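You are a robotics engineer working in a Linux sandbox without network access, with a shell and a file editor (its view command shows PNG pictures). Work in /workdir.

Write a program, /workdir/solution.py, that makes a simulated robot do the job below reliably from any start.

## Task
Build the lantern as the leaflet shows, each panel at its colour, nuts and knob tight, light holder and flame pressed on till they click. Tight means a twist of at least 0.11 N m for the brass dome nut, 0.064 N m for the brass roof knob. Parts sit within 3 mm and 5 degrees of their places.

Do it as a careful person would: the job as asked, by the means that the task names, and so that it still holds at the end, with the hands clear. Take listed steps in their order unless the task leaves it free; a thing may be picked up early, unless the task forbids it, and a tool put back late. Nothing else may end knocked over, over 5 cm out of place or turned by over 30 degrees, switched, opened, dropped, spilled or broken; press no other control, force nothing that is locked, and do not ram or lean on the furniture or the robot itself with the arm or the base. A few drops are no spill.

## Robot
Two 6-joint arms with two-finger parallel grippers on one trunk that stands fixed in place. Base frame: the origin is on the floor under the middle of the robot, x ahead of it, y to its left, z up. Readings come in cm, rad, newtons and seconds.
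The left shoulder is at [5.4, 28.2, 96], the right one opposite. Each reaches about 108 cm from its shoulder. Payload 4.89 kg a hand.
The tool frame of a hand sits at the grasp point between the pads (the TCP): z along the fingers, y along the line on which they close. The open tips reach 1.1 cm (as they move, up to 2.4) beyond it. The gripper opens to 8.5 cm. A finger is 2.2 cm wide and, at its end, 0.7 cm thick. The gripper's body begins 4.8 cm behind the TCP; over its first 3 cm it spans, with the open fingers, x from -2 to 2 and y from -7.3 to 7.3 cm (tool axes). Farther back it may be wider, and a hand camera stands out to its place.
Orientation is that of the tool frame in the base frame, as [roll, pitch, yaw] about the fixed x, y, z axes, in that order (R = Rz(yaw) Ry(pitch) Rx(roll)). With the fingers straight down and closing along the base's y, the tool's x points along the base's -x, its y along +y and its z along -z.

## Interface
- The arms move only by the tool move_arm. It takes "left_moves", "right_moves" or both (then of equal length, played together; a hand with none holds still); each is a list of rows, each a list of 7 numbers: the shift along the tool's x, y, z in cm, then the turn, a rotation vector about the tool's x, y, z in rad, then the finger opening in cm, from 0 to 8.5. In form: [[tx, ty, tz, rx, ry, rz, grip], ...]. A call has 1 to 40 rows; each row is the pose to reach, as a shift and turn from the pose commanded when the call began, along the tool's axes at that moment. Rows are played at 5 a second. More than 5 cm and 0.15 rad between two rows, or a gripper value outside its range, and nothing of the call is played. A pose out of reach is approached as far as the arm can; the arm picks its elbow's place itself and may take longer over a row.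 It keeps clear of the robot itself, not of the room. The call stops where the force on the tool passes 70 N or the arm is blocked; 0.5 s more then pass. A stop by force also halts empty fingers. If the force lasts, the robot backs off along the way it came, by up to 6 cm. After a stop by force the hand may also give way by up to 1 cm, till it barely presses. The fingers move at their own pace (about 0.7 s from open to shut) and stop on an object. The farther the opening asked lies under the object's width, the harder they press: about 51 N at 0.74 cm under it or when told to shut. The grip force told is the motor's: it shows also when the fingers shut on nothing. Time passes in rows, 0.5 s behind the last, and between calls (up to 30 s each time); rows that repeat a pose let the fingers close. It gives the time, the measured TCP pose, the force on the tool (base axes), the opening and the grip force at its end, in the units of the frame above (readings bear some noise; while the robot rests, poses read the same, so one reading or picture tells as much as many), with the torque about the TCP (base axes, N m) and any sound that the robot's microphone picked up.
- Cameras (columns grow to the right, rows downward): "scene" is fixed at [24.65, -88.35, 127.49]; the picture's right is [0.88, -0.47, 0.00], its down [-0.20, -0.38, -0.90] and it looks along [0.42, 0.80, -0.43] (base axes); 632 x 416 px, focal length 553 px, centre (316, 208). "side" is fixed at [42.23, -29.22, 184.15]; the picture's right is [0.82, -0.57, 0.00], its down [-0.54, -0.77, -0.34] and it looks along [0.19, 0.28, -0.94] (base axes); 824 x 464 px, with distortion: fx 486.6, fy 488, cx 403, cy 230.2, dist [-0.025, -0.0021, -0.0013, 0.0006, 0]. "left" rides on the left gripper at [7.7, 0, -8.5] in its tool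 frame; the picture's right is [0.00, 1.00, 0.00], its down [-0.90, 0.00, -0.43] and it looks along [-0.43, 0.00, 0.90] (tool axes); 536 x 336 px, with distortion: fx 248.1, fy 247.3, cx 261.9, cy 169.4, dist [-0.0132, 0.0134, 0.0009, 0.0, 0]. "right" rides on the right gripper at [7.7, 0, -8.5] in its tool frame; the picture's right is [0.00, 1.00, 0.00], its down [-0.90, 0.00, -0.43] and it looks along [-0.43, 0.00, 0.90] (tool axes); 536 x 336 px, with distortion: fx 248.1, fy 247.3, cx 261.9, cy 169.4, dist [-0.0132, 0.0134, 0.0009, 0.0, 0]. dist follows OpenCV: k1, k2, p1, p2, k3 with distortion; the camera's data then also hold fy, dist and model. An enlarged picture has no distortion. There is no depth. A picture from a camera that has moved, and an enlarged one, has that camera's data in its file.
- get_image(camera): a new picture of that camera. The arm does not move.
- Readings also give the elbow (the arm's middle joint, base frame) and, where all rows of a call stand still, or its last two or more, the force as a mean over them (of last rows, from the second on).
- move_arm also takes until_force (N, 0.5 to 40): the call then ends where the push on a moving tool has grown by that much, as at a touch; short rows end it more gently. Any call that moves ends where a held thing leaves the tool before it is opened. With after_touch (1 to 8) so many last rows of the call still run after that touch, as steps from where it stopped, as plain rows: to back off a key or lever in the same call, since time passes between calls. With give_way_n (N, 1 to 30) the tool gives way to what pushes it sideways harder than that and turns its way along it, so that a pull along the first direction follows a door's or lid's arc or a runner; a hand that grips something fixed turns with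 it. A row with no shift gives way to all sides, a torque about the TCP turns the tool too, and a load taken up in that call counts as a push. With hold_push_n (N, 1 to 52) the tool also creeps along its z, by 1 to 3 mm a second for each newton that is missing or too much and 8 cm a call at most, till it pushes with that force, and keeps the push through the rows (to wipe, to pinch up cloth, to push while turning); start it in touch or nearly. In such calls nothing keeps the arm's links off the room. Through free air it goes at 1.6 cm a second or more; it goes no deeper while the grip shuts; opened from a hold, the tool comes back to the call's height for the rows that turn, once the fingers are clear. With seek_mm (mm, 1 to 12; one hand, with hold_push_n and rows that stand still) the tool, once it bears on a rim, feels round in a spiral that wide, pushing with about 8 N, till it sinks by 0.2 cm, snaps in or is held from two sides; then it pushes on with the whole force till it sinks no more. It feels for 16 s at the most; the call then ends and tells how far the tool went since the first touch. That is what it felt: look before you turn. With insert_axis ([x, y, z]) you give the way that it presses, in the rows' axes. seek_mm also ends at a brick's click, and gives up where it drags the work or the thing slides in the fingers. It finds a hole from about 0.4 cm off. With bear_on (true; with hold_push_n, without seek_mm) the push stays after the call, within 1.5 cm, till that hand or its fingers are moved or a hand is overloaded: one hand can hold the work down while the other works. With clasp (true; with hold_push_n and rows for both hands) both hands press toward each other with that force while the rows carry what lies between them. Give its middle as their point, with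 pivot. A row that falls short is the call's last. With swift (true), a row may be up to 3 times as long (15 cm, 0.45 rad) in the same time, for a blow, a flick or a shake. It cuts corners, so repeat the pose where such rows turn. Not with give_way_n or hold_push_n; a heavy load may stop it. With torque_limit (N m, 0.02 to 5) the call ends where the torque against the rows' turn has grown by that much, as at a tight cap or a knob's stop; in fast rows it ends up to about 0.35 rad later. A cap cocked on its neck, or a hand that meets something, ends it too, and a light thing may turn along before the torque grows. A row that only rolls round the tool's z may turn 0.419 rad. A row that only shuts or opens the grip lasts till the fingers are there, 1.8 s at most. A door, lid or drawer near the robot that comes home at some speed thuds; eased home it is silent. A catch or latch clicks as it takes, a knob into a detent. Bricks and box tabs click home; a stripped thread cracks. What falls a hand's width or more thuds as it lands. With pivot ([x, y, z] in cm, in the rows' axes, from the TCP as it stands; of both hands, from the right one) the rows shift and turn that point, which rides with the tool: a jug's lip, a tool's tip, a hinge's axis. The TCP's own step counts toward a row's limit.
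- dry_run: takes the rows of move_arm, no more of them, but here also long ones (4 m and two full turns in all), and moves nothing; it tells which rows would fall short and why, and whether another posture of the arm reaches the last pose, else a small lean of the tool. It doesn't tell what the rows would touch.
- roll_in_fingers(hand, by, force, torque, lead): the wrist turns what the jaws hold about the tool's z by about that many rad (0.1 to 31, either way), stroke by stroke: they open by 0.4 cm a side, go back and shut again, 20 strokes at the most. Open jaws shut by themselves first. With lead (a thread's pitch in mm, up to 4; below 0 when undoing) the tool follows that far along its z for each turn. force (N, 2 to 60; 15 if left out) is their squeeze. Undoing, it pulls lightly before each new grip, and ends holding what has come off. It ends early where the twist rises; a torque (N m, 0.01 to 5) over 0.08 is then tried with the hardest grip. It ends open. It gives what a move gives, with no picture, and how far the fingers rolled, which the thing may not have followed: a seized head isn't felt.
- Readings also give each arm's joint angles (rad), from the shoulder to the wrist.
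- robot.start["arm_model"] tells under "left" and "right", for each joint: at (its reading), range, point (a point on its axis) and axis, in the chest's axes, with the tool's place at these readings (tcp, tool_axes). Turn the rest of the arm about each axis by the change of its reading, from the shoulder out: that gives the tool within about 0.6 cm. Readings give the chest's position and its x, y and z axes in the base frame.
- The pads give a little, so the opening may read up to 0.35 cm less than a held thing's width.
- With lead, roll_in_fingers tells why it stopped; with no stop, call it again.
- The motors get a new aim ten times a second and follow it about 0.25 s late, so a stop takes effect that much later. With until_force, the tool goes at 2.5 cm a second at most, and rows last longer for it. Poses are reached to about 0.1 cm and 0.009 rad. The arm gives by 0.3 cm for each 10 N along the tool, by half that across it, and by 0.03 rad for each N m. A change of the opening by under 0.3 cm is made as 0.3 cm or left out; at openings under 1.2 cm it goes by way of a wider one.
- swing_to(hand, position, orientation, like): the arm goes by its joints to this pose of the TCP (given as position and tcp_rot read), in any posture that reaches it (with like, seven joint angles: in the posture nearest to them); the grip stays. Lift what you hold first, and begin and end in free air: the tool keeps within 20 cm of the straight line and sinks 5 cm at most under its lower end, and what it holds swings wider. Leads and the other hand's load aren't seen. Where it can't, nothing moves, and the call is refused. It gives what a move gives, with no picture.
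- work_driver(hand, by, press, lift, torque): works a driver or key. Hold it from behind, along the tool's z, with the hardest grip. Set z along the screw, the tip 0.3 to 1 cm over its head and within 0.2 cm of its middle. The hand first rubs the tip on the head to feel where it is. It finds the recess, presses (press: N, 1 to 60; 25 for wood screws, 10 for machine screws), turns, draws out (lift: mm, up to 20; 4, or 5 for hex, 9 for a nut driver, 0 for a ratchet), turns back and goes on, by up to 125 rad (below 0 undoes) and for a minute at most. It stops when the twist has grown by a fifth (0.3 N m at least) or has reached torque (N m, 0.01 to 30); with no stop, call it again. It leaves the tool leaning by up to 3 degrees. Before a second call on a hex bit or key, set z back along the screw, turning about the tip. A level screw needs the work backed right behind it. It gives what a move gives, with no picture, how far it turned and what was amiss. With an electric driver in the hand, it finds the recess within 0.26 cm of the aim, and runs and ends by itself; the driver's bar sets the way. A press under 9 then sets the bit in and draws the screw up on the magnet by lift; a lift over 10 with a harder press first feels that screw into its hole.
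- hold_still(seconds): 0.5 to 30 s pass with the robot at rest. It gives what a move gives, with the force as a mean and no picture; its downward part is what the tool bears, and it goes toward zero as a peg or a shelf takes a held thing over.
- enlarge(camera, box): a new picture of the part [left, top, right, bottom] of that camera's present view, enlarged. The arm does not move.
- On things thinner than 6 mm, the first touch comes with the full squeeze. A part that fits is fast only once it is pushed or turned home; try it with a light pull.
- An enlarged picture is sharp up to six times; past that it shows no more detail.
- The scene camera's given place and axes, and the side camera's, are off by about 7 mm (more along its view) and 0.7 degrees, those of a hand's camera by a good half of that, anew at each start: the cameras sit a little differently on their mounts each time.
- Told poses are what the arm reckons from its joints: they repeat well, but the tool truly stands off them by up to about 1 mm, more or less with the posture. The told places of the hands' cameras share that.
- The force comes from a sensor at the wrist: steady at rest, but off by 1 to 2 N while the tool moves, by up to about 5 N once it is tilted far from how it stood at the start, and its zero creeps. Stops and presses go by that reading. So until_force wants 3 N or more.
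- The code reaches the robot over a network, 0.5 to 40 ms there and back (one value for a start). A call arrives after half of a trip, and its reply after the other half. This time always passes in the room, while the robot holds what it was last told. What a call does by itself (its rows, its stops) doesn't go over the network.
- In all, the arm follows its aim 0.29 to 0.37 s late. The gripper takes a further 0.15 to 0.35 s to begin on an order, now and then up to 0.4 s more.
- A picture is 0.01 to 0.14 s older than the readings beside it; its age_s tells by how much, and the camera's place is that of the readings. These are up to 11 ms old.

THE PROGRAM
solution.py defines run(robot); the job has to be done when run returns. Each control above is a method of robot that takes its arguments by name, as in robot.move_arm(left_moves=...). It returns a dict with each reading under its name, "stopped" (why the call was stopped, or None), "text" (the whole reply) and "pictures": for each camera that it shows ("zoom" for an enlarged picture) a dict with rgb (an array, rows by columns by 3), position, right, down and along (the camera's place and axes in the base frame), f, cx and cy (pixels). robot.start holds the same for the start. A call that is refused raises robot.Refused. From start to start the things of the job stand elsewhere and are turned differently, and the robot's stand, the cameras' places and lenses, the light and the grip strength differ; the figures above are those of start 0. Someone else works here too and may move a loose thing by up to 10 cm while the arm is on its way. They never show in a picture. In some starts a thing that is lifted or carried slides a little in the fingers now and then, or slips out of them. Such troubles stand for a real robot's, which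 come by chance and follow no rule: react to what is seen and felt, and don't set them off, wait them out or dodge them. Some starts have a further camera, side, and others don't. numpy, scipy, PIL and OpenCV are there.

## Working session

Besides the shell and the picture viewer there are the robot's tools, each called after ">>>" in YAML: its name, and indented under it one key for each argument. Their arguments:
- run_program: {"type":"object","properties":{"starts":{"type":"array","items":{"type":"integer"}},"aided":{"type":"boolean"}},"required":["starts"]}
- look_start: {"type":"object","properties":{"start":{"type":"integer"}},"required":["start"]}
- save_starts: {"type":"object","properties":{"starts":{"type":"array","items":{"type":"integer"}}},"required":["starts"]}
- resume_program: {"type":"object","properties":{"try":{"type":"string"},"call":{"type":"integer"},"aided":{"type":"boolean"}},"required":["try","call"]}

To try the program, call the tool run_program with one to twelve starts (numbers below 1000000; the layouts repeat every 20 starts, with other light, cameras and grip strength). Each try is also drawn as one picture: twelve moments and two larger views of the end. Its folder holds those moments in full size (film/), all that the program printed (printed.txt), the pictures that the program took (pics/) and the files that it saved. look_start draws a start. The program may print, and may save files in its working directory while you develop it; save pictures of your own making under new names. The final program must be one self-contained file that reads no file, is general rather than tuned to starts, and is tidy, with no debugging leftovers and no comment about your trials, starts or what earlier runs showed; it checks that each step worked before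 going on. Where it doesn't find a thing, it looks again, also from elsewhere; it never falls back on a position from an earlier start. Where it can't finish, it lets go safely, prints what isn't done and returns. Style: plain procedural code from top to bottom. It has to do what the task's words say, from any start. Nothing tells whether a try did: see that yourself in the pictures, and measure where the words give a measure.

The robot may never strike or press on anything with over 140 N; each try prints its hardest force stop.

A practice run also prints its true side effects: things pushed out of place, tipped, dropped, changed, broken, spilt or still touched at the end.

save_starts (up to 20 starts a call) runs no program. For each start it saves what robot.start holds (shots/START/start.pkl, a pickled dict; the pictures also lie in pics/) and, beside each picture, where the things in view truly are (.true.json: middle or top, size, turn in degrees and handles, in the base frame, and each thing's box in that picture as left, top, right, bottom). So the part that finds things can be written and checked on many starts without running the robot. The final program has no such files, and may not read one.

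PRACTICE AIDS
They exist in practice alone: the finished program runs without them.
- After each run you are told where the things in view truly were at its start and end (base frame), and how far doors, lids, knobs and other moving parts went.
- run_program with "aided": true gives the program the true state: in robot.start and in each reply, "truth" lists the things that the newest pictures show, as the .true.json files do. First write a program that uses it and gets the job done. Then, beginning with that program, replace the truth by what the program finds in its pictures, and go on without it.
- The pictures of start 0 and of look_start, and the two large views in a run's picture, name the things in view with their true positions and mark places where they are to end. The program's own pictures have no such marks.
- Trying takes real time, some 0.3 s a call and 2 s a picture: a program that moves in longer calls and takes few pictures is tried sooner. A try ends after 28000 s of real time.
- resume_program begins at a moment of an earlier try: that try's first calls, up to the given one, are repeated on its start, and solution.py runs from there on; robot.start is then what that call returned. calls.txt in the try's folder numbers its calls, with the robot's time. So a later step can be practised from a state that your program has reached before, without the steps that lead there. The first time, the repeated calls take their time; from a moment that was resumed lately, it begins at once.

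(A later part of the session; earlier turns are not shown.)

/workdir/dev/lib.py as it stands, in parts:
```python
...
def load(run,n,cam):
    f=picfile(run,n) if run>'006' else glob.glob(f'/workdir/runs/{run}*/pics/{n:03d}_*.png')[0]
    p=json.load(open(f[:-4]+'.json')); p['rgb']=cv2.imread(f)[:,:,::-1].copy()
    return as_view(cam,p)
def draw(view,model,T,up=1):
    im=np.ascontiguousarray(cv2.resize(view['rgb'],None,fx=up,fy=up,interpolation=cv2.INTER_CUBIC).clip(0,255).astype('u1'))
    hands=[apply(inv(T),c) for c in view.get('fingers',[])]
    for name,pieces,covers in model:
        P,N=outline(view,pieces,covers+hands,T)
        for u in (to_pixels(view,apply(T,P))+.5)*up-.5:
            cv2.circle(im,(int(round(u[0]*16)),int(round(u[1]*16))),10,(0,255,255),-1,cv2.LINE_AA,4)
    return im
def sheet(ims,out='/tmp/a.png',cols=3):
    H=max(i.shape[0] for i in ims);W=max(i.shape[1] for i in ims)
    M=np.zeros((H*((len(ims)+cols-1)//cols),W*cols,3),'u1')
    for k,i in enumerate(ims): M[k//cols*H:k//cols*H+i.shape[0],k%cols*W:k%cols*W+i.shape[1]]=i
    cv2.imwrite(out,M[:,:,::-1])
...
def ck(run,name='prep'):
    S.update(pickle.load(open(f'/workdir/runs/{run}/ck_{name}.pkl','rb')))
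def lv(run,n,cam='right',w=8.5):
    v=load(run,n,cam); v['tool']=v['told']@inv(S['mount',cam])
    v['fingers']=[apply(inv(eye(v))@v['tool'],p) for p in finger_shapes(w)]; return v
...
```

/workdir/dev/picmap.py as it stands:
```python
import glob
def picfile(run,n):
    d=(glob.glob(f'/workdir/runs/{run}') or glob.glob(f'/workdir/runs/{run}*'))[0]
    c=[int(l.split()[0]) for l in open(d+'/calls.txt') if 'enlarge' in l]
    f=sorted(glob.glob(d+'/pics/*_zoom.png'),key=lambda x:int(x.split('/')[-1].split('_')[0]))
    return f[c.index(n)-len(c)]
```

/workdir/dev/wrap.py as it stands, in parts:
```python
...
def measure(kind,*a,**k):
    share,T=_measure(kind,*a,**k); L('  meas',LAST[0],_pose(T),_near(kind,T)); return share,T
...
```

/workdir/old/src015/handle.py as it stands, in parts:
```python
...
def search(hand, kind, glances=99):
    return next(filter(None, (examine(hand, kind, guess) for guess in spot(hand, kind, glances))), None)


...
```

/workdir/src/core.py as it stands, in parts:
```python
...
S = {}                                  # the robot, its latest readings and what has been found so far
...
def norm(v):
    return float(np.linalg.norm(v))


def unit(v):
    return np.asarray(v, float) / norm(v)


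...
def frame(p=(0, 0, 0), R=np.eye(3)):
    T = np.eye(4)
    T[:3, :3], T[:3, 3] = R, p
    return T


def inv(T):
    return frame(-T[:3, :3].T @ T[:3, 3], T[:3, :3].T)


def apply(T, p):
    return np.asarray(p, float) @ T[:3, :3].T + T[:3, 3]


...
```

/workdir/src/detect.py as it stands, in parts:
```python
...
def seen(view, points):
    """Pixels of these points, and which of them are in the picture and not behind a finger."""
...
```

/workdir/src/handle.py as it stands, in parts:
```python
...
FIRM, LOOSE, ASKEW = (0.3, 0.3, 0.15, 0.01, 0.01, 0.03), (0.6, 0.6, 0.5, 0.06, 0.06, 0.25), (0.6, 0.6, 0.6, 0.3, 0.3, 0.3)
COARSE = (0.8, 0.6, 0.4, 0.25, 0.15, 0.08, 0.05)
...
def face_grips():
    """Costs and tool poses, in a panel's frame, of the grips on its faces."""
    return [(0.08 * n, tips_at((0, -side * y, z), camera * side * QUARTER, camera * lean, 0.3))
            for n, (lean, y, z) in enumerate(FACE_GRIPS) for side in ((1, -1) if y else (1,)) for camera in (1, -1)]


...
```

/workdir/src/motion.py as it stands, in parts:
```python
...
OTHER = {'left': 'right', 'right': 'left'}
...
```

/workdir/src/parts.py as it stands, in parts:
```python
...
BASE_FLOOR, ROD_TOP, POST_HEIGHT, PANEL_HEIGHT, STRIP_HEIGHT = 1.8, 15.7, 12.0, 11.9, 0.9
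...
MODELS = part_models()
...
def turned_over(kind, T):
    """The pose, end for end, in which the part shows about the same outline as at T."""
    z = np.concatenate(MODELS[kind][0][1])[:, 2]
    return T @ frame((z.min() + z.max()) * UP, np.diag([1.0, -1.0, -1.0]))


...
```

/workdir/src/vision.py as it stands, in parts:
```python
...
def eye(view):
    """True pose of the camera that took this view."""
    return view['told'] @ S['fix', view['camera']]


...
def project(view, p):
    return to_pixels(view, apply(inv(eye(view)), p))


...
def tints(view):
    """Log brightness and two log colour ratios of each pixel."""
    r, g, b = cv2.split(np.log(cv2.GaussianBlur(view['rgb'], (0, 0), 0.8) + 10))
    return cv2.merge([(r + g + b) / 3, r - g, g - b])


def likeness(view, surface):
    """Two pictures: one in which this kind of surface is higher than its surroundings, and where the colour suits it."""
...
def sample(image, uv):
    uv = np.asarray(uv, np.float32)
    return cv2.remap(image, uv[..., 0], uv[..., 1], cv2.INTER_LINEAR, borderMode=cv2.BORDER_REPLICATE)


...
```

View /tmp/a.png

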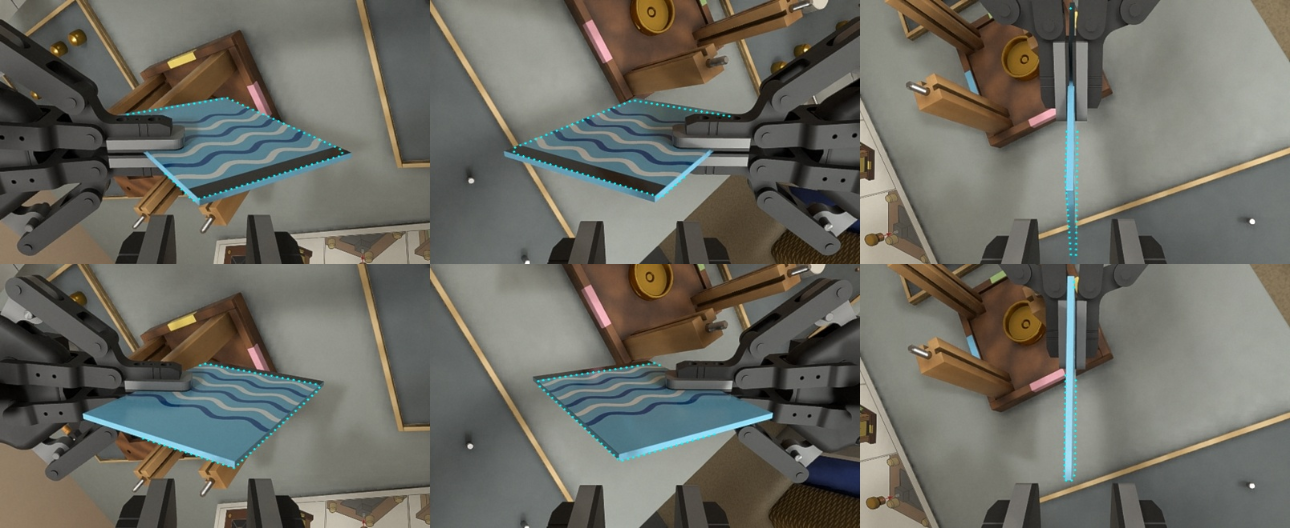

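```bash
cd /workdir && cat > /tmp/ho.py <<'E'
import re,glob,sys
for f in sorted(glob.glob('runs/%s_start*/log.txt'%sys.argv[1])):
    out=[];prev=''
    for l in open(f):
        c=l.split()[0] if l.strip() else ''
        if 'DROPPED' in l: out.append('\n   %s D%s:'%(c,l.split()[3][0]))
        elif 'TRIAL' in l: out.append(('s' if 'scoop' in l else 'e')+('+' if 'OK' in l else '-'))
        elif re.search(r' hand_over (left|right)',l): out.append('H'+l.split()[3][0])
        elif 'meeting' in l: out.append('(%s)'%re.search(r'tips \[(.*)\]',l).group(1).split()[-1][:3])
        elif 'strip' in l and 'OFFBY' in prev and 'FLIP' in l: out.append('FLIP@'+c)
        elif '!! hand_over' in l: out.append('!'+l.split('hand_over')[1].split()[2][:6])
        elif 'RECOVERED' in l: out.append('OK')
        elif 'GAVE' in l: out.append('GAVEUP')
        elif re.search(r'\d drag \w+$',l): out.append('drag')
        elif re.search(r'\d nudge \w+$',l): out.append('nudge')
        elif '!! locate' in l: out.append('!lost')
        elif '!! take' in l and 'TRIAL' not in prev: out.append('!'+l.split('!! take')[1].split()[-3][:6])
        prev=l
    s=' '.join(out); s=re.sub(r'(Hl !cannot |Hr !cannot ){3,}','CANNOT.. ',s)
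    print(f[5:16],s)
E
python3 /tmp/ho.py 029 | cut -c1-210
```

```text
029_start72 Hl (7.9) 
   331 Db: s+ Hl (5.5) Hr (3.5) FLIP@388 Hr (3.5) FLIP@404 Hr (3.5) FLIP@417 Hr (3.5) FLIP@433 Hr (5.5) Hl (7.9) OK 
   474 Db: s+ Hl (5.5) Hr (3.5) FLIP@535 Hr (3.5) FLIP@551 Hr (3.5) FLIP@567 Hr (3.5) FLIP@583 Hr (3.5) FLIP@596 Hr (3.5) FLIP@613 Hr (3.5) FLIP@626 Hr (3.5) FLIP@642 Hr (3.5) GAVEUP 
   678 Dy: !on s- !on s- drag !can e+ Hl (7.9) OK 
   811 Dy: s+ Hl (5.5) Hr (8.0) OK 
   884 Dy: e+ Hl !slippe e+ Hl (7.9) FLIP@961 Hl (7.9) OK 
   989 Dy: s+ Hl (5.5) Hr (8.0) OK 
   1061 Dy: s+ Hl (8.0)
029_start73 
   338 Db: e+ Hl (7.9) FLIP@379 Hl (7.9) OK 
   405 Db: e+ Hl (7.9) OK 
   459 Db: s+ Hl (9.0) OK 
   515 Db: s+ Hl (8.0) OK 
   568 Db: s+ Hl (8.0) OK 
   624 Db: s+ Hl (9.0) OK Hr (5.5) Hl (7.9) Hr (5.5) 
   876 Dy: OK 
   922 Dy: !on s- !on s- drag !can s+ Hl (8.0) OK 
   1057 Dy: !on s- !on s- drag !can
029_start74 Hl (7.9) 
   317 Db: drag !can s+ Hl (8.0) OK 
   394 Db: !on e- e+ Hl !slippe e+ Hl !slippe !on e- drag !can GAVEUP 
   589 Dy: !at !it GAVEUP !at !at !at !at GAVEUP 
   917 Dg: s+ Hl (8.0) OK 
   976 Dg: s+ Hl (8.0) OK 
   1029 Dg:
029_start75 
   329 Db: e+ Hl (7.9) !slippe s+ Hl (9.0) OK 
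   422 Db: s+ Hl (8.0) OK 
   475 Db: s+ Hl (8.0) OK 
   537 Db: drag !can drag !can drag !can e+ Hl (7.9) !slippe !on s- drag !can !on s- GAVEUP 
   736 Dy: !on s- !on s- drag !can e+ Hl !slippe !on e- GAVEUP 
   929 Dp: !at !at !at s+ Hl (8.0) OK 
   1055 Dp: s+ Hl (8.0) OK 
   1109 Dp:
029_start76 
   345 Db: !on s- !on s- drag !can e+ Hl !slippe !on s- GAVEUP 
   536 Dy: !on s- !on s- drag !can !on s- !on s- drag GAVEUP 
   737 Dp: !on s- !on s- drag !can !on s- !on s- drag !can GAVEUP 
   940 Dg: s+ Hl (5.5) Hr (8.0) OK 
   1013 Dg: s+ Hl (8.0) OK 
   1069 Dg: s+ Hl (9.0) OK 
   1125 Dg:
029_start77 Hl (5.5) Hr (5.5) Hl (7.9) 
   370 Db: s+ Hl (8.0) OK 
   423 Db: s+ Hr (5.5) OK 
   475 Db: Hr (3.5) FLIP@513 Hr (3.5) FLIP@530 Hr (3.5) FLIP@548 Hr (3.5) FLIP@566 Hr (3.5) FLIP@581 Hr (3.5) FLIP@598 Hr (3.5) FLIP@616 Hr (3.5) FLIP@634 Hr (3.5) FLIP@651 Hr (3.5) GAVEUP 
   686 Dy: !on s- !on s- drag !can !on s- !on s- drag !can GAVEUP 
   886 Dp: s+ Hl (5.5) Hr (8.1) OK 
   960 Dp: s+ Hl (8.0) OK 
   1024 Dp: s+ Hr (5.5) OK 
   1071 Dp: s+ Hl (8.0) OK
029_start78 
   297 Db: s+ Hl (8.0) OK 
   350 Db: s+ Hl (5.5) FLIP@394 Hl (5.5) Hr (3.5) FLIP@424 Hr (3.5) FLIP@442 Hr (3.5) FLIP@460 Hr (3.5) FLIP@478 Hr (3.5) FLIP@495 Hr (3.5) FLIP@513 Hr (3.5) FLIP@528 Hr (3.5) GAVEUP 
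   570 Dy: s+ Hl (8.0) OK 
   621 Dy: s+ Hl (8.0) OK 
   672 Dy: e+ Hl !slippe !on e- e+ Hl (7.9) OK 
   797 Dy: s+ Hl (8.0) OK 
   850 Dy: s+ Hr (5.5) Hl (7.9) OK 
   927 Dy: s+ Hl (8.0) OK Hr (5.5) Hl (7.9) !at !at
029_start79 Hl (7.9) 
   418 Db: !on e- e+ Hl (7.9) !slippe drag !can e+ Hl (8.0) !slippe GAVEUP 
   584 Dy: s+ CANNOT.. GAVEUP 
   698 Dp: s+ Hl (8.0) OK 
   756 Dp: s+ Hl (9.0) OK 
   820 Dp: drag !can !on s- drag !can !on s- !on s- drag !can e+ Hl !slippe GAVEUP !it 
   1068 Dg: s+ Hl (8.0) OK 
   1127 Dg: s+ CANNOT.. Hl !cannot
029_start80 
   317 Db: !on s- !on s- drag !can e+ Hl (7.9) OK 
   448 Db: s+ Hl (8.0) OK 
   502 Db: drag !can e+ Hl (7.9) OK 
   574 Db: s+ Hl (5.5) Hr (8.0) Hl (5.5) Hr (8.0) Hl (5.5) Hr (8.0) Hl (5.5) Hr (8.0) GAVEUP 
   788 Dy: e+ Hl (7.9) OK 
   846 Dy: s+ Hl (8.0) OK 
   898 Dy: s+ Hr (5.5) OK 
   945 Dy: s+ Hl (8.0) OK 
   999 Dy: !on e- e+ Hl (7.9)
029_start81 Hl (5.5) Hr (3.5) FLIP@382 Hr (3.5) FLIP@400 Hr (3.5) FLIP@417 Hr (3.5) FLIP@435 Hr (3.5) FLIP@449 GAVEUP 
   514 Dy: s+ Hl (8.0) OK 
   569 Dy: s+ Hl (8.0) OK 
   629 Dy: s+ CANNOT.. GAVEUP 
   741 Dp: s+ CANNOT.. GAVEUP 
   853 Dg: s+ Hl (5.5) Hr (8.1) OK 
   926 Dg: Hl (7.9) FLIP@971 Hl (8.0) OK 
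   994 Dg: s+ CANNOT.. GAVEUP
029_start82 
   313 Db: !on e- e+ Hl (7.9) OK 
   400 Db: s+ Hl (8.0) OK 
   451 Db: !on s- !on s- drag !can e+ Hl (7.9) OK 
   581 Db: s+ Hl (7.9) OK 
   636 Db: e+ Hl (7.9) OK 
   691 Db: !it e+ Hl (7.9) OK Hr (5.5) Hl (7.9) 
   859 Dy: s+ Hl (8.0) OK 
   915 Dy: !at !on e- drag !can e+ Hl (7.9) OK 
   1058 Dy: !on e-
029_start83 
   292 Db: !on s- !on s- drag !can e+ Hl !slippe e+ Hl !slippe GAVEUP 
   485 Dy: drag !can e+ Hl (7.9) OK 
   565 Dy: s+ Hl (5.5) Hr (8.0) OK 
   637 Dy: s+ Hl (7.9) OK 
   695 Dy: !the s- !the s- drag !can s+ Hl (8.0) OK 
   822 Dy: drag !can drag !can drag !can e+ Hl (7.9) OK 
   946 Dy: s+ Hl (8.0) OK Hr (5.5) Hl (7.9) 
   1090 Dp: !on s-
```

```bash
cd /workdir && sed -n '/^def outline/,/^def tints/p' src/vision.py | head -150; grep -n "def measure" -A8 src/*.py; sed -n 40,75p src/parts.py
```

```text
def outline(view, pieces, covers, T, spacing=4.0):
    """Points, in the part's frame, along the visible outline of convex pieces, with their outward picture normals."""
    def polygon(vertices):
        uv = to_pixels(view, apply(T, vertices))
        order = hull(uv)
        return vertices[order], uv[order], apply(T, vertices[order])[:, 2]

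    shapes = [polygon(p) for p in pieces]
    masks = [polygon(p)[1] for p in covers]
    height, width = view['rgb'].shape[:2]
    points, normals = [np.zeros((0, 3))], [np.zeros((0, 2))]
    for i, (P, uv, depth) in enumerate(shapes):
        edge = np.roll(uv, -1, 0) - uv
        length = np.linalg.norm(edge, axis=1) + 1e-9
        end = np.cumsum(length)
        s = np.arange(spacing / 2, end[-1], max(spacing, end[-1] / 300))
        k = np.searchsorted(end, s)
        t = (1 - (end[k] - s) / length[k])[:, None]
        j = (k + 1) % len(P)
        at = uv[k] + t * edge[k]
        t = t * depth[k, None] / (t * depth[k, None] + (1 - t) * depth[j, None])
        keep = (at > 4).all(1) & (at < (width - 5, height - 5)).all(1)
        for other in masks + [shape[1] for n, shape in enumerate(shapes) if n != i]:
            keep &= ~inside(other, at, 2.0)
        points.append((P[k] + t * (P[j] - P[k]))[keep])
        normals.append((np.c_[edge[k, 1], -edge[k, 0]] / length[k, None])[keep])
    return np.concatenate(points), np.concatenate(normals)


def edge_profiles(view, name, uv, normals, reach):
    """Strength of the step from inside to outside, at each offset along each normal."""
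    stride = max(1.0, reach / 14)
    t = np.arange(-np.ceil(reach / stride) - 2, np.ceil(reach / stride) + 3) * stride
    line = uv[:, None] + normals[:, None] * t[None, :, None]
    side = 1.3 * normals[:, None, ::-1] * (1, -1)
    value = sum(sample(channel(view, name), line + k * side) for k in (-1, 0, 1)) / 3
    step = (value[:, :-4] + 2 * value[:, 1:-3] - 2 * value[:, 3:-1] - value[:, 4:]) / 3
    return t[2:-2], np.linalg.norm(step, axis=2) if step.ndim == 3 else step


def edge_offsets(view, name, uv, normals, reach):
    t, step = edge_profiles(view, name, uv, normals, reach)
    k = np.argmax((np.maximum(step, 0) ** 0.7 * np.exp(-(t / reach) ** 2))[:, 1:-1], 1) + 1
    rows = np.arange(len(k))
    for _ in range(2):
        k = np.clip(k + np.argmax([step[rows, k + d] for d in (-1, 0, 1)], 0) - 1, 1, len(t) - 2)
    a, b, c = (step[rows, k + d] for d in (-1, 0, 1))
    peak = (b >= a) & (b >= c)
    return t[k] + np.clip((a - c) / (2 * np.minimum(a - 2 * b + c, -1e-6)), -0.5, 0.5) * (t[1] - t[0]), b * peak


def fit(model, place, spread, views, reaches=(0.4, 0.25, 0.15, 0.08, 0.05), x=None):
    """Fits parameters x, so that the model at place(x, view), in camera axes, lies on the edges in the views.

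    spread is how far each parameter is expected from zero. Returns x and the share of the outline that lies on an edge.
    """
    spread = np.asarray(spread, float)
    x = np.zeros(len(spread)) if x is None else np.array(x, float)
    share = 0.0
    for reach in reaches:
        J, miss, weight, tolerance = [], [], [], []
        for view in views:
            T = place(x, view)
            nudged = [place(x + 1e-4 * e, view) for e in np.eye(len(x))]
            hands = [apply(inv(T), cover) for cover in view.get('fingers', [])]
            for name, pieces, covers in model:
                P, N = outline(view, pieces, covers + hands, T)
                if len(P) < 3:
                    continue
                q = apply(T, P)
                uv = to_pixels(view, q)
                scale = view['f'] / np.median(q[:, 2])
                offset, strength = edge_offsets(view, name, uv, N, max(3.0, reach * scale))
                J.append(np.stack([((to_pixels(view, apply(M, P)) - uv) * N).sum(1) / 1e-4 for M in nudged], 1) / scale)
                miss.append(offset / scale)
                weight.append(np.clip((strength - 0.02) / 0.08, 0, 1))
                tolerance.append(np.full(len(P), max(0.025, 1.2 / scale)))
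        if not J:
            return x, 0.0
        J, miss, weight, tolerance = map(np.concatenate, (J, miss, weight, tolerance))
        dx = np.zeros(len(x))
        for width in np.geomspace(reach, reach / 5, 6):
            w = weight / (1 + ((miss - J @ dx) / np.maximum(width, tolerance / 2)) ** 2) ** 2 / (2 * tolerance) ** 2
            dx = np.linalg.solve(J.T @ (J * w[:, None]) + np.diag(spread ** -2.0), J.T @ (w * miss) - x / spread ** 2)
        x = x + dx
        share = float(np.mean((np.abs(miss - J @ dx) < tolerance) * np.minimum(1, 3 * weight)))
    return x, share
src/detect.py:104:def measure(kind, guess, views, spread, reaches=(0.4, 0.25, 0.15, 0.08, 0.05)):
src/detect.py-105-    """Refines a part's pose; spread gives the expected shifts and turns about its middle. Returns (share, pose)."""
src/detect.py-106-    pivot = frame(middle(kind, guess))
src/detect.py-107-    rest = inv(pivot) @ guess
src/detect.py-108-    model = [(surface, pieces, covers + S['built'] * (kind == 'base')) for surface, pieces, covers in MODELS[kind]]
src/detect.py-109-    x, share = fit(model, lambda x, view: inv(eye(view)) @ shifted(pivot, x) @ rest, spread, views, reaches)
src/detect.py-110-    return share, shifted(pivot, x) @ rest
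src/detect.py-111-
src/detect.py-112-
                           box(0.21, (-1.1, -0.59), top)], [box((1, 1.3), 0.4, top), box(0.4, (-1.3, -1), top)])],
        'top': [('wood', [box(7, 7, (0, 1))], [])],
        'frame': [('wood', [turned(box((3.19, 7), (-7, 3.19), (0, 1)), a) for a in SIDES.values()], []),
                  ('hole', [lathe([(0.35, 1)], c, 16) for c in CORNERS], [])],
        'nut': [('brass', [lathe([(0.876, 0), (0.876, 1.15), (0.75, 1.52), (0.4, 1.72), (0.05, 1.8)], sides=24)], [])],
        'roof': [('black', [np.r_[box(3.69, 3.69, (0.74, 0.98)), box(1.18, 1.18, (2.75, 2.75))],
                            box(1.18, 1.18, (2.75, 3.96))], [])],
        'knob': [('brass', [lathe([(0.76, 0), (0.76, 1.06)], sides=24),
                            lathe([(0.7, 1.15), (1.1, 1.5), (1.1, 2.4), (0.9, 2.7), (0.55, 2.85)], sides=24)], [])]}
    models.update({colour: [(colour, [box(0.15, 4.3, (STRIP_HEIGHT, PANEL_HEIGHT))], [])] for colour in SIDES})
    return models


MODELS = part_models()
UNSEEN = {'holder': [lathe([(2.25, 0), (2.25, 1.38)])], 'roof': [box(3.1, 3.1, (0, 0.74)), lathe([(0.28, 3.96), (0.28, 4.85)], sides=8)],
          'light': [lathe([(0.25, 2.38), (0.25, 3.05)], sides=8)],
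          **dict.fromkeys(SIDES, [box(0.15, 4.3, (0, STRIP_HEIGHT))])}      # pieces whose outline is of no use


def pieces_of(kind):
    return [piece for _, pieces, _ in MODELS[kind] for piece in pieces] + UNSEEN.get(kind, [])


def corners_of(kind):
    return np.concatenate(pieces_of(kind))


def middle(kind, T):
    points = corners_of(kind)
    return apply(T, (points.min(0) + points.max(0)) / 2)


def size_of(kind):
    return norm(np.ptp(corners_of(kind), axis=0)) / 2
```

```bash
cd /workdir && cat > dev/hotest.py <<'E'
"""collects the hand-over views of a run -> /tmp/ho_RUN.pkl"""
import os,re
os.environ['PARTS']='core motion vision parts detect handle'
exec(open('dev/lib.py').read())
R=sys.argv[1]; out=[]
num=lambda s:np.array([float(x) for x in s.split()])
for d in sorted(glob.glob(f'runs/{R}_start*')):
    run=d[5:]
    try: ck(run,'post3')
    except: continue
    E=[int(l.split()[0]) for l in open(d+'/calls.txt') if 'enlarge' in l]
    meas=[]
    for l in open(d+'/log.txt'):
        m=re.search(r' hand_over (left|right)',l)
        if m: giver=m.group(1); c0=int(l.split()[0]); meas=[]; tips=None
        elif 'meeting' in l: tips=num(re.search(r'tips \[(.*)\]',l).group(1))
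        elif ' meas #' in l:
            m=re.search(r'#\d+ (\w+) n\d sh ([\d.]+) \[(.*)\] yaw (\S+) tilt (\S+)',l); meas.append((float(m[2]),m[1],num(m[3]),float(m[4]),float(m[5])))
        elif ' strip ' in l and 'prev' in dir() and ('OFFBY' in prev or 'hand_over' in l):
            c=int(l.split()[0]); taker=OTHER[giver]; cs=[e for e in E if c0<e<=c]
            V=[lv(run,n,taker,2.4) for n in cs]; sh,kind,p,yaw,tilt=max(meas,key=lambda m:m[0])
            cands=[V[-1]['tool']@frame((0,0,7))@inv(G) for _,G in face_grips() if norm(apply(G,(0,0,2.36))-tips)<.1]
            P=min(cands,key=lambda P:norm(P[:3,3]-p)+5*abs(np.arccos(P[2,2])-np.radians(tilt)))
            P=frame(p-P[:3,3])@P; s2,P=measure(kind,P,V,ASKEW,COARSE[2:])
            out.append(dict(run=run,c=c,cs=cs,kind=kind,taker=taker,P=P,sh=s2,flip='FLIP' in l,tips=tips))
        prev=l
    print(run,len(out),flush=True)
pickle.dump(out,open(f'/tmp/ho_{R}.pkl','wb'))
E
time python3 dev/hotest.py 029 | tail -1
```

```text
029_start83 136
real	0m7.235s
user	0m6.515s
sys	0m0.299s
```

```bash
cd /workdir && cat > dev/hotest2.py <<'E'
import os,re
os.environ['PARTS']='core motion vision parts detect handle'
exec(open('dev/lib.py').read())
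def shows(colour,P,views):
    shades = []
    for view in views:
        facing = unit(eye(view)[:3, 3] - P[:3, 3]) @ P[:3, 0]
        uv, valid = seen(view, apply(P, [[(np.copysign(0.15, facing), y, z) for y in np.arange(-4, 4.1, 0.5)] for z in (0.6, 0.3, -0.3)]))
        shades.append(sample(tints(view) - S['grey', view['camera']], uv)[:, valid.all(0) & (abs(facing) > 0.15)] * (1, 2, 2))
    inner, outer, beyond = np.concatenate(shades, 1)
    step = np.linalg.norm(outer - beyond, axis=1) - np.linalg.norm(outer - inner, axis=1)
    return 2 * np.percentile(step, 35) - 0.5 * np.median(inner[:, 0]) if len(step) else 0.5
def rect(V,P):
    ims=[]
    for v in V[:2]:
        f=np.sign(unit(eye(v)[:3,3]-P[:3,3])@P[:3,0])
        g=np.array([[(0.15*f,y,z) for y in np.arange(-4.8,4.8,.2)] for z in np.arange(13.4,-1.6,-.2)])
        ims.append(sample(v['rgb'],project(v,apply(P,g))).clip(0,255).astype('u1'))
    return np.hstack(ims)
D=pickle.load(open('/tmp/ho_029.pkl','rb')); T=[]; last=None
for i,d in enumerate(D):
    if d['run']!=last: ck(d['run'],'post3'); last=d['run']
    V=[lv(d['run'],n,d['taker'],2.4) for n in d['cs']]; P=d['P']; k=d['kind']
    im=np.ascontiguousarray(rect(V,P)); im=cv2.copyMakeBorder(im,12,1,0,96-im.shape[1]+2,0)
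    cv2.putText(im,'%d %.2f%s'%(i,d['sh'],' F'*d['flip']),(1,10),0,.35,(255,255,0),1); T.append(im)
sheet(T,cols=14)
E
python3 dev/hotest2.py
```

```text
(no output)
```

View /tmp/a.png

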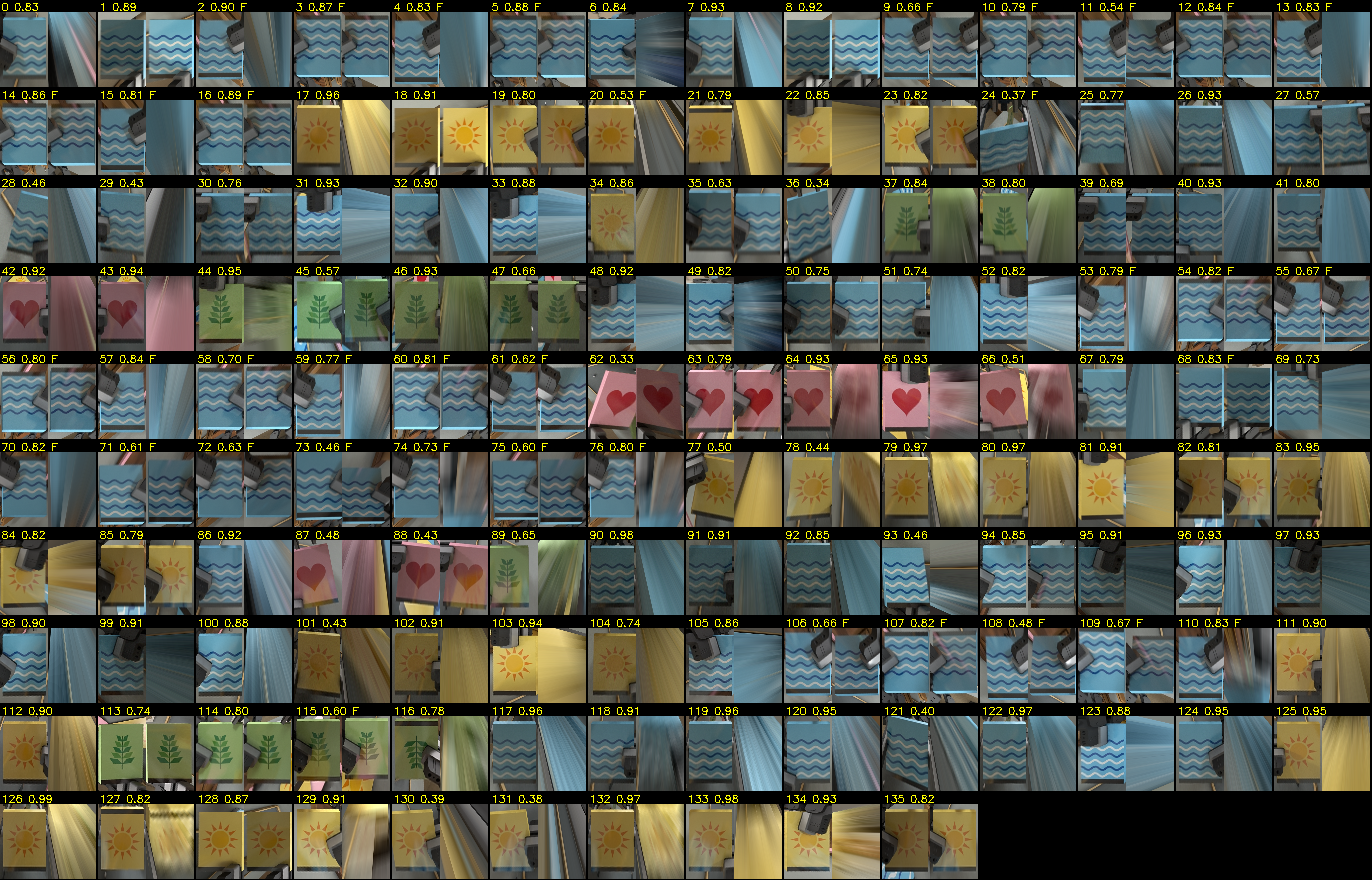

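```bash
cd /workdir && cat > dev/hotest3.py <<'E'
exec(open('dev/hotest2.py').read().split("D=pickle")[0])
def shows2(colour,P,views):
    """how clearly a black band shows at the foot"""
    scores=[]
    for view in views:
        facing = unit(eye(view)[:3, 3] - P[:3, 3]) @ P[:3, 0]
        uv, valid = seen(view, apply(P, [[(np.copysign(0.15, facing), y, z) for y in np.arange(-3.8, 3.9, 0.4)] for z in np.arange(-0.75, 2.5, 0.15)]))
        tint = sample(tints(view) - S['grey', view['camera']], uv)[:, valid.all(0)] * (1, 2, 2)
        if abs(facing) > 0.15 and tint.shape[1] > 5:
            beyond, outer, inner, face = (tint[k:k + 12] for k in (0, 4, 6, 10))
            band=np.linalg.norm(outer-inner,axis=2)
            step = np.minimum(np.linalg.norm(outer - beyond, axis=2), np.linalg.norm(face[...,1:],axis=2)-np.linalg.norm(inner[...,1:],axis=2)+ face[...,0]-inner[...,0]) - band
            scores.append(np.percentile(step, 35, axis=1).max())
    return np.mean(scores) if scores else 0.2
D=pickle.load(open('/tmp/ho_029.pkl','rb')); last=None
UPS={3,5,10,12,14,16,54,56,58,60,68,71,73,75,107,109,116,127}
o=[]
for i,d in enumerate(D):
    if d['run']!=last: ck(d['run'],'post3'); last=d['run']
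    if d['sh']<.55: continue
    V=[lv(d['run'],n,d['taker'],2.4) for n in d['cs']]; P=d['P']; k=d['kind']; Q=turned_over(k,P)
    o.append((shows2(k,P,V)-shows2(k,Q,V),i,i in UPS,shows2(k,P,V),shows(k,P,V)-shows(k,Q,V)))
o.sort()
print(' '.join('%s%d:%.2f(%.2f|%.1f)'%('U'*u,i,m,a,b) for m,i,u,a,b in o[:45])); print([x[1] for x in o[45:] if x[2]], len(o))
E
python3 dev/hotest3.py
```

```text
U127:-1.46(-0.01|0.5) 21:-1.35(0.00|1.5) U116:-1.11(-0.01|0.2) 25:-0.74(-0.00|0.2) 69:-0.49(-0.01|0.3) U107:-0.36(-0.03|-3.1) U12:-0.22(-0.02|-2.8) U54:-0.20(-0.02|-1.9) 76:-0.19(-0.02|-2.1) U58:-0.19(-0.03|-1.9) U60:-0.19(-0.02|-1.6) U10:-0.17(0.00|-3.1) U3:-0.17(0.01|-3.0) U56:-0.15(-0.03|0.9) 115:-0.11(-0.13|-1.4) 74:-0.10(-0.01|-1.6) U5:-0.09(-0.00|-2.8) U16:-0.09(0.04|-3.0) 70:-0.05(-0.00|-2.6) U14:-0.04(0.04|-3.0) U109:0.01(-0.01|-1.8) 72:0.02(0.01|-2.8) 17:0.02(0.04|1.1) 34:0.02(0.02|2.6) 111:0.02(0.02|1.8) 67:0.06(0.06|1.2) 79:0.07(0.04|0.3) 112:0.07(0.36|2.9) 120:0.07(0.08|1.7) 38:0.07(0.06|1.6) 133:0.07(0.07|2.3) 39:0.08(0.32|2.0) 125:0.10(0.11|2.8) 7:0.10(0.11|1.2) 37:0.11(0.08|1.2) 27:0.11(0.07|1.2) 89:0.13(0.12|2.3) 32:0.13(0.12|1.9) 80:0.14(0.14|2.3) 118:0.14(0.15|1.6) 0:0.14(0.13|1.7) 8:0.15(0.15|0.9) 26:0.16(0.15|2.5) 40:0.17(0.15|2.2) 86:0.19(0.19|1.9)
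[68, 75, 71] 117
```

```bash
cd /workdir && cat > dev/hotest4.py <<'E'
exec(open('dev/hotest2.py').read().split("D=pickle")[0])
D=pickle.load(open('/tmp/ho_029.pkl','rb')); T=[]
for i in map(int,sys.argv[1:]):
    d=D[i]; ck(d['run'],'post3'); V=[lv(d['run'],n,d['taker'],2.4) for n in d['cs']]
    im=cv2.resize(draw(V[0],MODELS[d['kind']],inv(eye(V[0]))@d['P']),(330,207)); cv2.putText(im,'%d %s %d %.2f%s'%(i,d['run'][9:],d['c'],d['sh'],' F'*d['flip']),(3,14),0,.5,(255,255,0),1)
    u=project(V[0],apply(d['P'],[(0,0,0.45)]))[0]*330/V[0]['rgb'].shape[1]; cv2.circle(im,(int(u[0]),int(u[1])),4,(255,0,0),1)
    T.append(im)
sheet(T,cols=4)
E
python3 dev/hotest4.py 127 20 21 24 25 68 69 115 116 17 34 79 71 75 56 8
```

```text
(no output)
```

View /tmp/a.png

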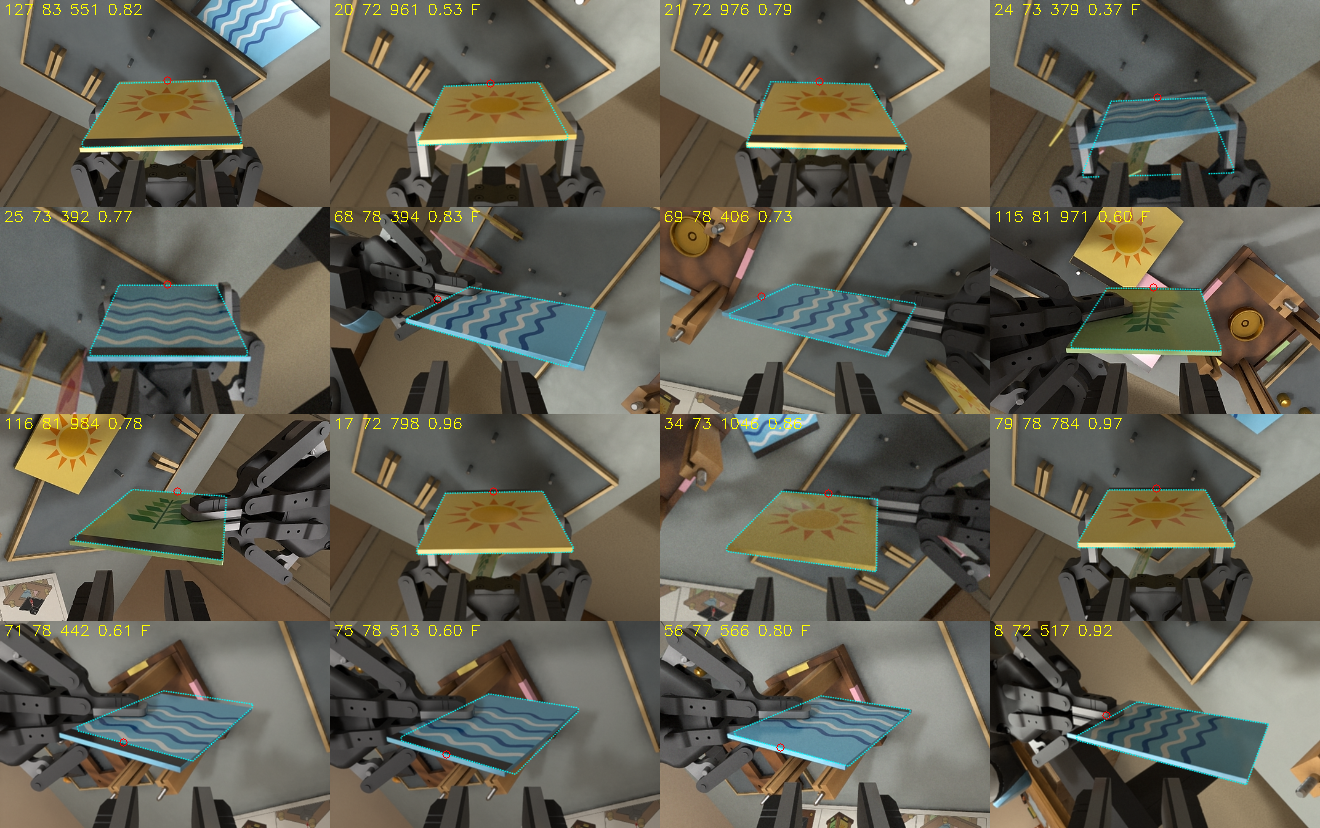

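```bash
cd /workdir && cat > dev/hotest3.py <<'E'
exec(open('dev/hotest2.py').read().split("D=pickle")[0])
def shows2(colour,P,views,dbg=None):
    total=0.0
    for view in views:
        facing = unit(eye(view)[:3, 3] - P[:3, 3]) @ P[:3, 0]
        uv, valid = seen(view, apply(P, [[(np.copysign(0.15, facing), y, z) for y in np.arange(-3.8, 3.9, 0.4)] for z in np.arange(-0.9, 2.7, 0.15)]))
        tint = sample(tints(view) - S['grey', view['camera']], uv)[:, valid.all(0)] * (1, 2, 2)
        if abs(facing) > 0.15 and tint.shape[1] > 3:
            beyond, outer, inner, face = (tint[k:k + 14] for k in (0, 4, 6, 10))
            paler = np.linalg.norm(face[..., 1:], axis=2) - np.linalg.norm(inner[..., 1:], axis=2) + face[..., 0] - inner[..., 0]
            step = np.minimum(np.linalg.norm(outer - beyond, axis=2), paler) - np.linalg.norm(outer - inner, axis=2)
            along=uv[12,10]-uv[6,10]; across=unit(uv[9,11]-uv[9,9])
            sharp = min(abs(along[0]*across[1]-along[1]*across[0]), 12) * tint.shape[1]/20
            sc=np.percentile(step, 35, axis=1).max()
            if dbg is not None: dbg.append('%.2f*%.0f'%(sc,sharp))
            total += sharp*(np.clip(sc,0,0.6)-TH)
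    return total
TH=.15
if __name__=='__main__':
  D=pickle.load(open('/tmp/ho_029.pkl','rb')); last=None
  UPS={3,5,10,12,14,16,54,56,58,60,69,70,72,74,76,107,109,116,127,21,25}
  o=[]
  for i,d in enumerate(D):
    if d['run']!=last: ck(d['run'],'post3'); last=d['run']
    if d['sh']<.55: continue
    V=[lv(d['run'],n,d['taker'],2.4) for n in d['cs']]; P=d['P']; k=d['kind']; Q=turned_over(k,P); a,b=[],[]
    o.append((shows2(k,P,V,a)-shows2(k,Q,V,b),i,i in UPS,a,b))
  o.sort()
  for m,i,u,a,b in o[:36]: print('U'*u,i,'%.2f'%m,*a,'|',*b)
  print([x[1] for x in o[36:] if x[2]], len(o))
E
python3 dev/hotest3.py; sed -n 1,40p dev/idtest.py
```

```text
U 107 -5.45 -0.02*11 -0.04*12 | 0.53*6 0.12*5
U 116 -5.24 -0.01*4 | 1.11*10
U 69 -5.10 0.01*8 | 0.48*12
U 25 -4.56 -0.00*5 | 0.74*8
U 21 -4.49 0.00*5 | 1.35*8
U 127 -4.46 -0.01*5 | 1.45*8
U 12 -4.27 -0.03*12 0.00*12 | 0.37*5 0.04*4
U 54 -3.78 -0.03*12 0.01*12 | 0.31*5 0.05*5
U 10 -3.72 0.00*11 0.00*12 | 0.29*5 0.06*5
U 60 -3.67 -0.03*12 0.00*11 | 0.25*5 0.09*4
U 5 -3.63 0.00*12 0.00*12 | 0.30*5 -0.12*4
U 3 -3.59 0.02*12 0.00*12 | 0.28*5 0.07*5
U 58 -3.56 -0.03*12 0.01*12 | 0.21*5 0.10*5
U 56 -3.30 -0.03*12 -0.04*12 | 0.21*5 0.02*5
U 109 -2.86 -0.00*12 -0.02*12 | 0.01*5 0.14*5
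U 16 -2.75 0.09*12 -0.00*12 | 0.33*5 -0.08*5
U 14 -2.64 0.09*12 0.00*12 | 0.30*5 -0.13*4
U 72 -2.56 0.01*12 0.00*12 | 0.14*5 -0.15*5
 112 -2.07 0.36*4 | 0.48*9
U 76 -1.92 -0.02*12 | 0.18*5
 39 -1.85 0.21*5 0.44*5 | 0.03*12 0.56*12
U 74 -1.50 -0.01*12 | 0.08*4
U 70 -1.17 -0.00*11 | 0.05*5
 79 0.70 0.04*4 | 0.05*12
 49 0.72 0.68*8 | 0.39*12
 38 0.75 0.06*5 | -0.01*8
 34 0.80 0.02*5 | -0.00*10
 120 0.86 0.08*5 | 0.01*8
 111 0.95 0.02*4 | -0.00*10
 117 1.00 0.20*4 | 0.06*8
 7 1.02 0.11*5 | 0.00*8
 17 1.06 0.04*4 | 0.02*12
 67 1.09 0.06*4 | 0.02*11
 89 1.12 0.12*5 | -0.01*8
 125 1.13 0.11*5 | 0.01*10
 133 1.15 0.07*5 | 0.00*10
[] 117
import os,re,sys,time
os.environ['PARTS']='core motion vision parts detect handle steps'
exec(open('/workdir/dev/lib.py').read())
def cases(run,pat):
    lines=open(f'/workdir/runs/{run}/log.txt').read().split('\n')
    enl=[(int(l.split()[0]),'left' if 'left' in l else 'right') for l in open(f'/workdir/runs/{run}/calls.txt') if 'enlarge' in l]
    for l in lines:
        m=re.match(r'\s*(\d+)\s+\S+\s+examined (%s) q (\S+) \[(.*)\] yaw (\S+) tilt (\S+)'%pat,l)
        if m:
            c=int(m[1]); cs=[e for e in enl if e[0]<=c][-2:]
            yield c,m[2],float(m[3]),np.array(m[4].split(),float),float(m[5]),float(m[6]),cs
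def centre_of(V,z):
    return np.mean([on_level(v,vec(*v['rgb'].shape[1::-1])/2,z) for v in V],0)
if __name__=='__main__':
  for run in sys.argv[2:]:
    ck(run)
    for c,kind,q,p,yaw,tilt,cs in cases(run,sys.argv[1]):
        V=[lv(run,n,'right' if p[1]<12 else 'left') for n,cam in cs]
        g=frame(p,rz(np.radians(yaw))@rot([0,np.radians(tilt),0]))
        if q==0 or True:
            z=lowest(kind,g); 
            m=centre_of(V,z+.8); g=frame((middle(kind,g)*0+m-middle(kind,g))*(1,1,0))@g if q==0 else g
        t=time.time(); q2,T=identify(kind,g,2.2,V)
        if max(q,q2)>.5: print(run[4:],c,kind,'old %.2f t%3.0f'%(q,tilt),'new %.2f t%3.0f'%(q2,np.degrees(np.arccos(T[2,2].clip(-1,1)))),middle(kind,T).round(1),'%.1fs'%(time.time()-t),'<<<' if (q>.9)!=(q2>.9) else '',flush=True)
```

```bash
cd /workdir && sed -i 's/V\[0\]/V[J]/g; s/^for i in map(int,sys.argv\[1:\]):/for i in map(float,sys.argv[1:]):\n    i,J=int(i),int(round(i%1*10))/' dev/hotest4.py && python3 dev/hotest4.py 112 39.1 49 39.0
```

```text
(no output)
```

View /tmp/a.png

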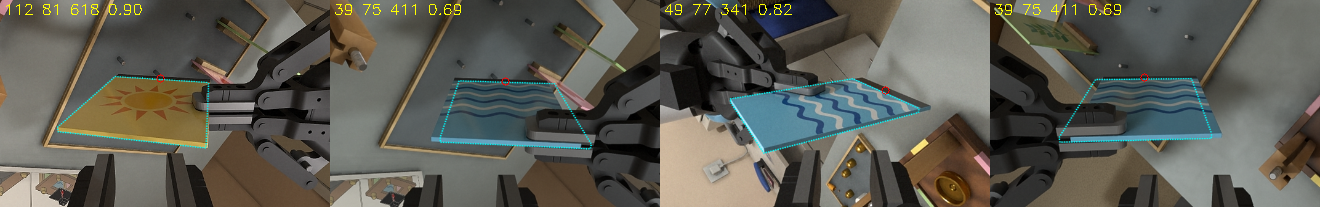

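```bash
cd /workdir && sed -n '/^def likeness/,/^def [^cl]/p' src/vision.py src/parts.py src/detect.py | head -60; grep -n "def channel" -A14 src/*.py | head -30
```

```text
def likeness(view, surface):
    """Two pictures: one in which this kind of surface is higher than its surroundings, and where the colour suits it."""
    if surface not in view:
        light, u, v = cv2.split(tints(view) - S['grey', view['camera']])
        colour = np.hypot(u, v)
        if surface in ('white', 'black'):
            view[surface] = 1.2 * light if surface == 'white' else -2.0 * light - 4 * np.maximum(u + v - 0.2, 0), ramp(colour, 0.3, 0.15)
        else:
            hue, width, faint = HUES[surface]
            off = np.abs(wrap(np.degrees(np.arctan2(v, u)) - hue, 360))
            bright = ramp(light + (2 * u + v) / 3, -0.55, -0.2) if surface == 'orange' else 1.0
            suits = ramp(colour, faint, 2 * faint) * ramp(off, width + min(width, 7), width) * bright
            view[surface] = suits, suits
    return view[surface]


def channel(view, surface):
    """A picture in which the edges of this kind of surface show as steps."""
    if 'edges' not in view:
        r, g, b = cv2.split(cv2.GaussianBlur(view['rgb'], (0, 0), 0.8))
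        light = 0.5 * np.log((r + g + b) / 3 + 12)
        warm, gold = (r - b) / (r + b + 16), (g - b) / (g + b + 16)
        view['edges'] = {'black': -light - np.maximum(warm - 0.15, 0), 'hole': -light, 'wood': warm, 'brass': gold, 'orange': gold,
                         'any': cv2.merge([light, warm, gold])}
    return view['edges'].get(surface, view['edges']['any'])


def sample(image, uv):
src/vision.py:83:def channel(view, surface):
src/vision.py-84-    """A picture in which the edges of this kind of surface show as steps."""
src/vision.py-85-    if 'edges' not in view:
src/vision.py-86-        r, g, b = cv2.split(cv2.GaussianBlur(view['rgb'], (0, 0), 0.8))
src/vision.py-87-        light = 0.5 * np.log((r + g + b) / 3 + 12)
src/vision.py-88-        warm, gold = (r - b) / (r + b + 16), (g - b) / (g + b + 16)
src/vision.py-89-        view['edges'] = {'black': -light - np.maximum(warm - 0.15, 0), 'hole': -light, 'wood': warm, 'brass': gold, 'orange': gold,
src/vision.py-90-                         'any': cv2.merge([light, warm, gold])}
src/vision.py-91-    return view['edges'].get(surface, view['edges']['any'])
src/vision.py-92-
src/vision.py-93-
src/vision.py-94-def sample(image, uv):
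src/vision.py-95-    uv = np.asarray(uv, np.float32)
src/vision.py-96-    return cv2.remap(image, uv[..., 0], uv[..., 1], cv2.INTER_LINEAR, borderMode=cv2.BORDER_REPLICATE)
src/vision.py-97-
```

```bash
cd /workdir && cat > dev/hotest5.py <<'E'
exec(open('dev/hotest2.py').read().split("D=pickle")[0])
def gap(colour,T,views):
    gaps=[0.0]
    for view in views:
        x, _, z = apply(inv(T), eye(view)[:3, 3])
        uv, valid = seen(view, apply(T, [[(np.copysign(0.15, x), y, z) for y in np.arange(-3.5, 3.6, 0.5)] for z in np.arange(9.8, 13.6, 0.1)]))
        if abs(x) > 3 and z > PANEL_HEIGHT and valid.all(0).sum() > 3:
            suits = sample(likeness(view, colour)[1], uv)[:, valid.all(0)]
            dip = np.minimum(np.maximum.accumulate(suits), np.maximum.accumulate(suits[::-1])[::-1]) - suits
            gaps.append(float(np.median(dip.sum(0))*0.1))
    return gaps[1:]
D=pickle.load(open('/tmp/ho_029.pkl','rb')); last=None
UPS={3,5,10,12,14,16,54,56,58,60,69,70,72,74,76,107,109,116,127,21,25}
o=[]
for i,d in enumerate(D):
    if d['run']!=last: ck(d['run'],'post3'); last=d['run']
    if d['sh']<.4: continue
    V=[lv(d['run'],n,d['taker'],2.4) for n in d['cs']]; k=d['kind']
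    for P,strip in ((d['P'],i in UPS),(turned_over(k,d['P']),i not in UPS)):
        g=gap(k,P,V)
        if g: o.append((strip,round(np.mean(g),2),i,round(d['sh'],1)))
print('strip:',sorted(x[1:] for x in o if x[0])[:30]); print('none:',len(o),sorted(x[1:] for x in o if not x[0])[-8:])
E
python3 dev/hotest5.py | sed 's/np.float64//g; s/((/(/g; s/), \([0-9]\)/ \1/g'
```

```text
strip: [(0.74 21, 0.8), (0.74 127, 0.8), (0.84 116, 0.8), (1.18 57, 0.8), (1.18 69, 0.7), (1.2 2, 0.9), (1.23 53, 0.8), (1.23 59, 0.8), (1.23 110, 0.8), (1.25 106, 0.7), (1.25 108, 0.5), (1.26 15, 0.8), (1.26 71, 0.6), (1.26 75, 0.6), (1.27 11, 0.5), (1.27 13, 0.8), (1.27 55, 0.7), (1.27 61, 0.6), (1.27 73, 0.5), (1.28 4, 0.8), (1.3 9, 0.7), (1.37 25, 0.8)]
none: 131 [(0.0 129, 0.9), (0.0 132, 1.0), (0.0 133, 1.0), (0.0 134, 0.9), (0.0 135, 0.8), (0.03 128, 0.9), (0.07 90, 1.0), (0.11 77, 0.5)]
```

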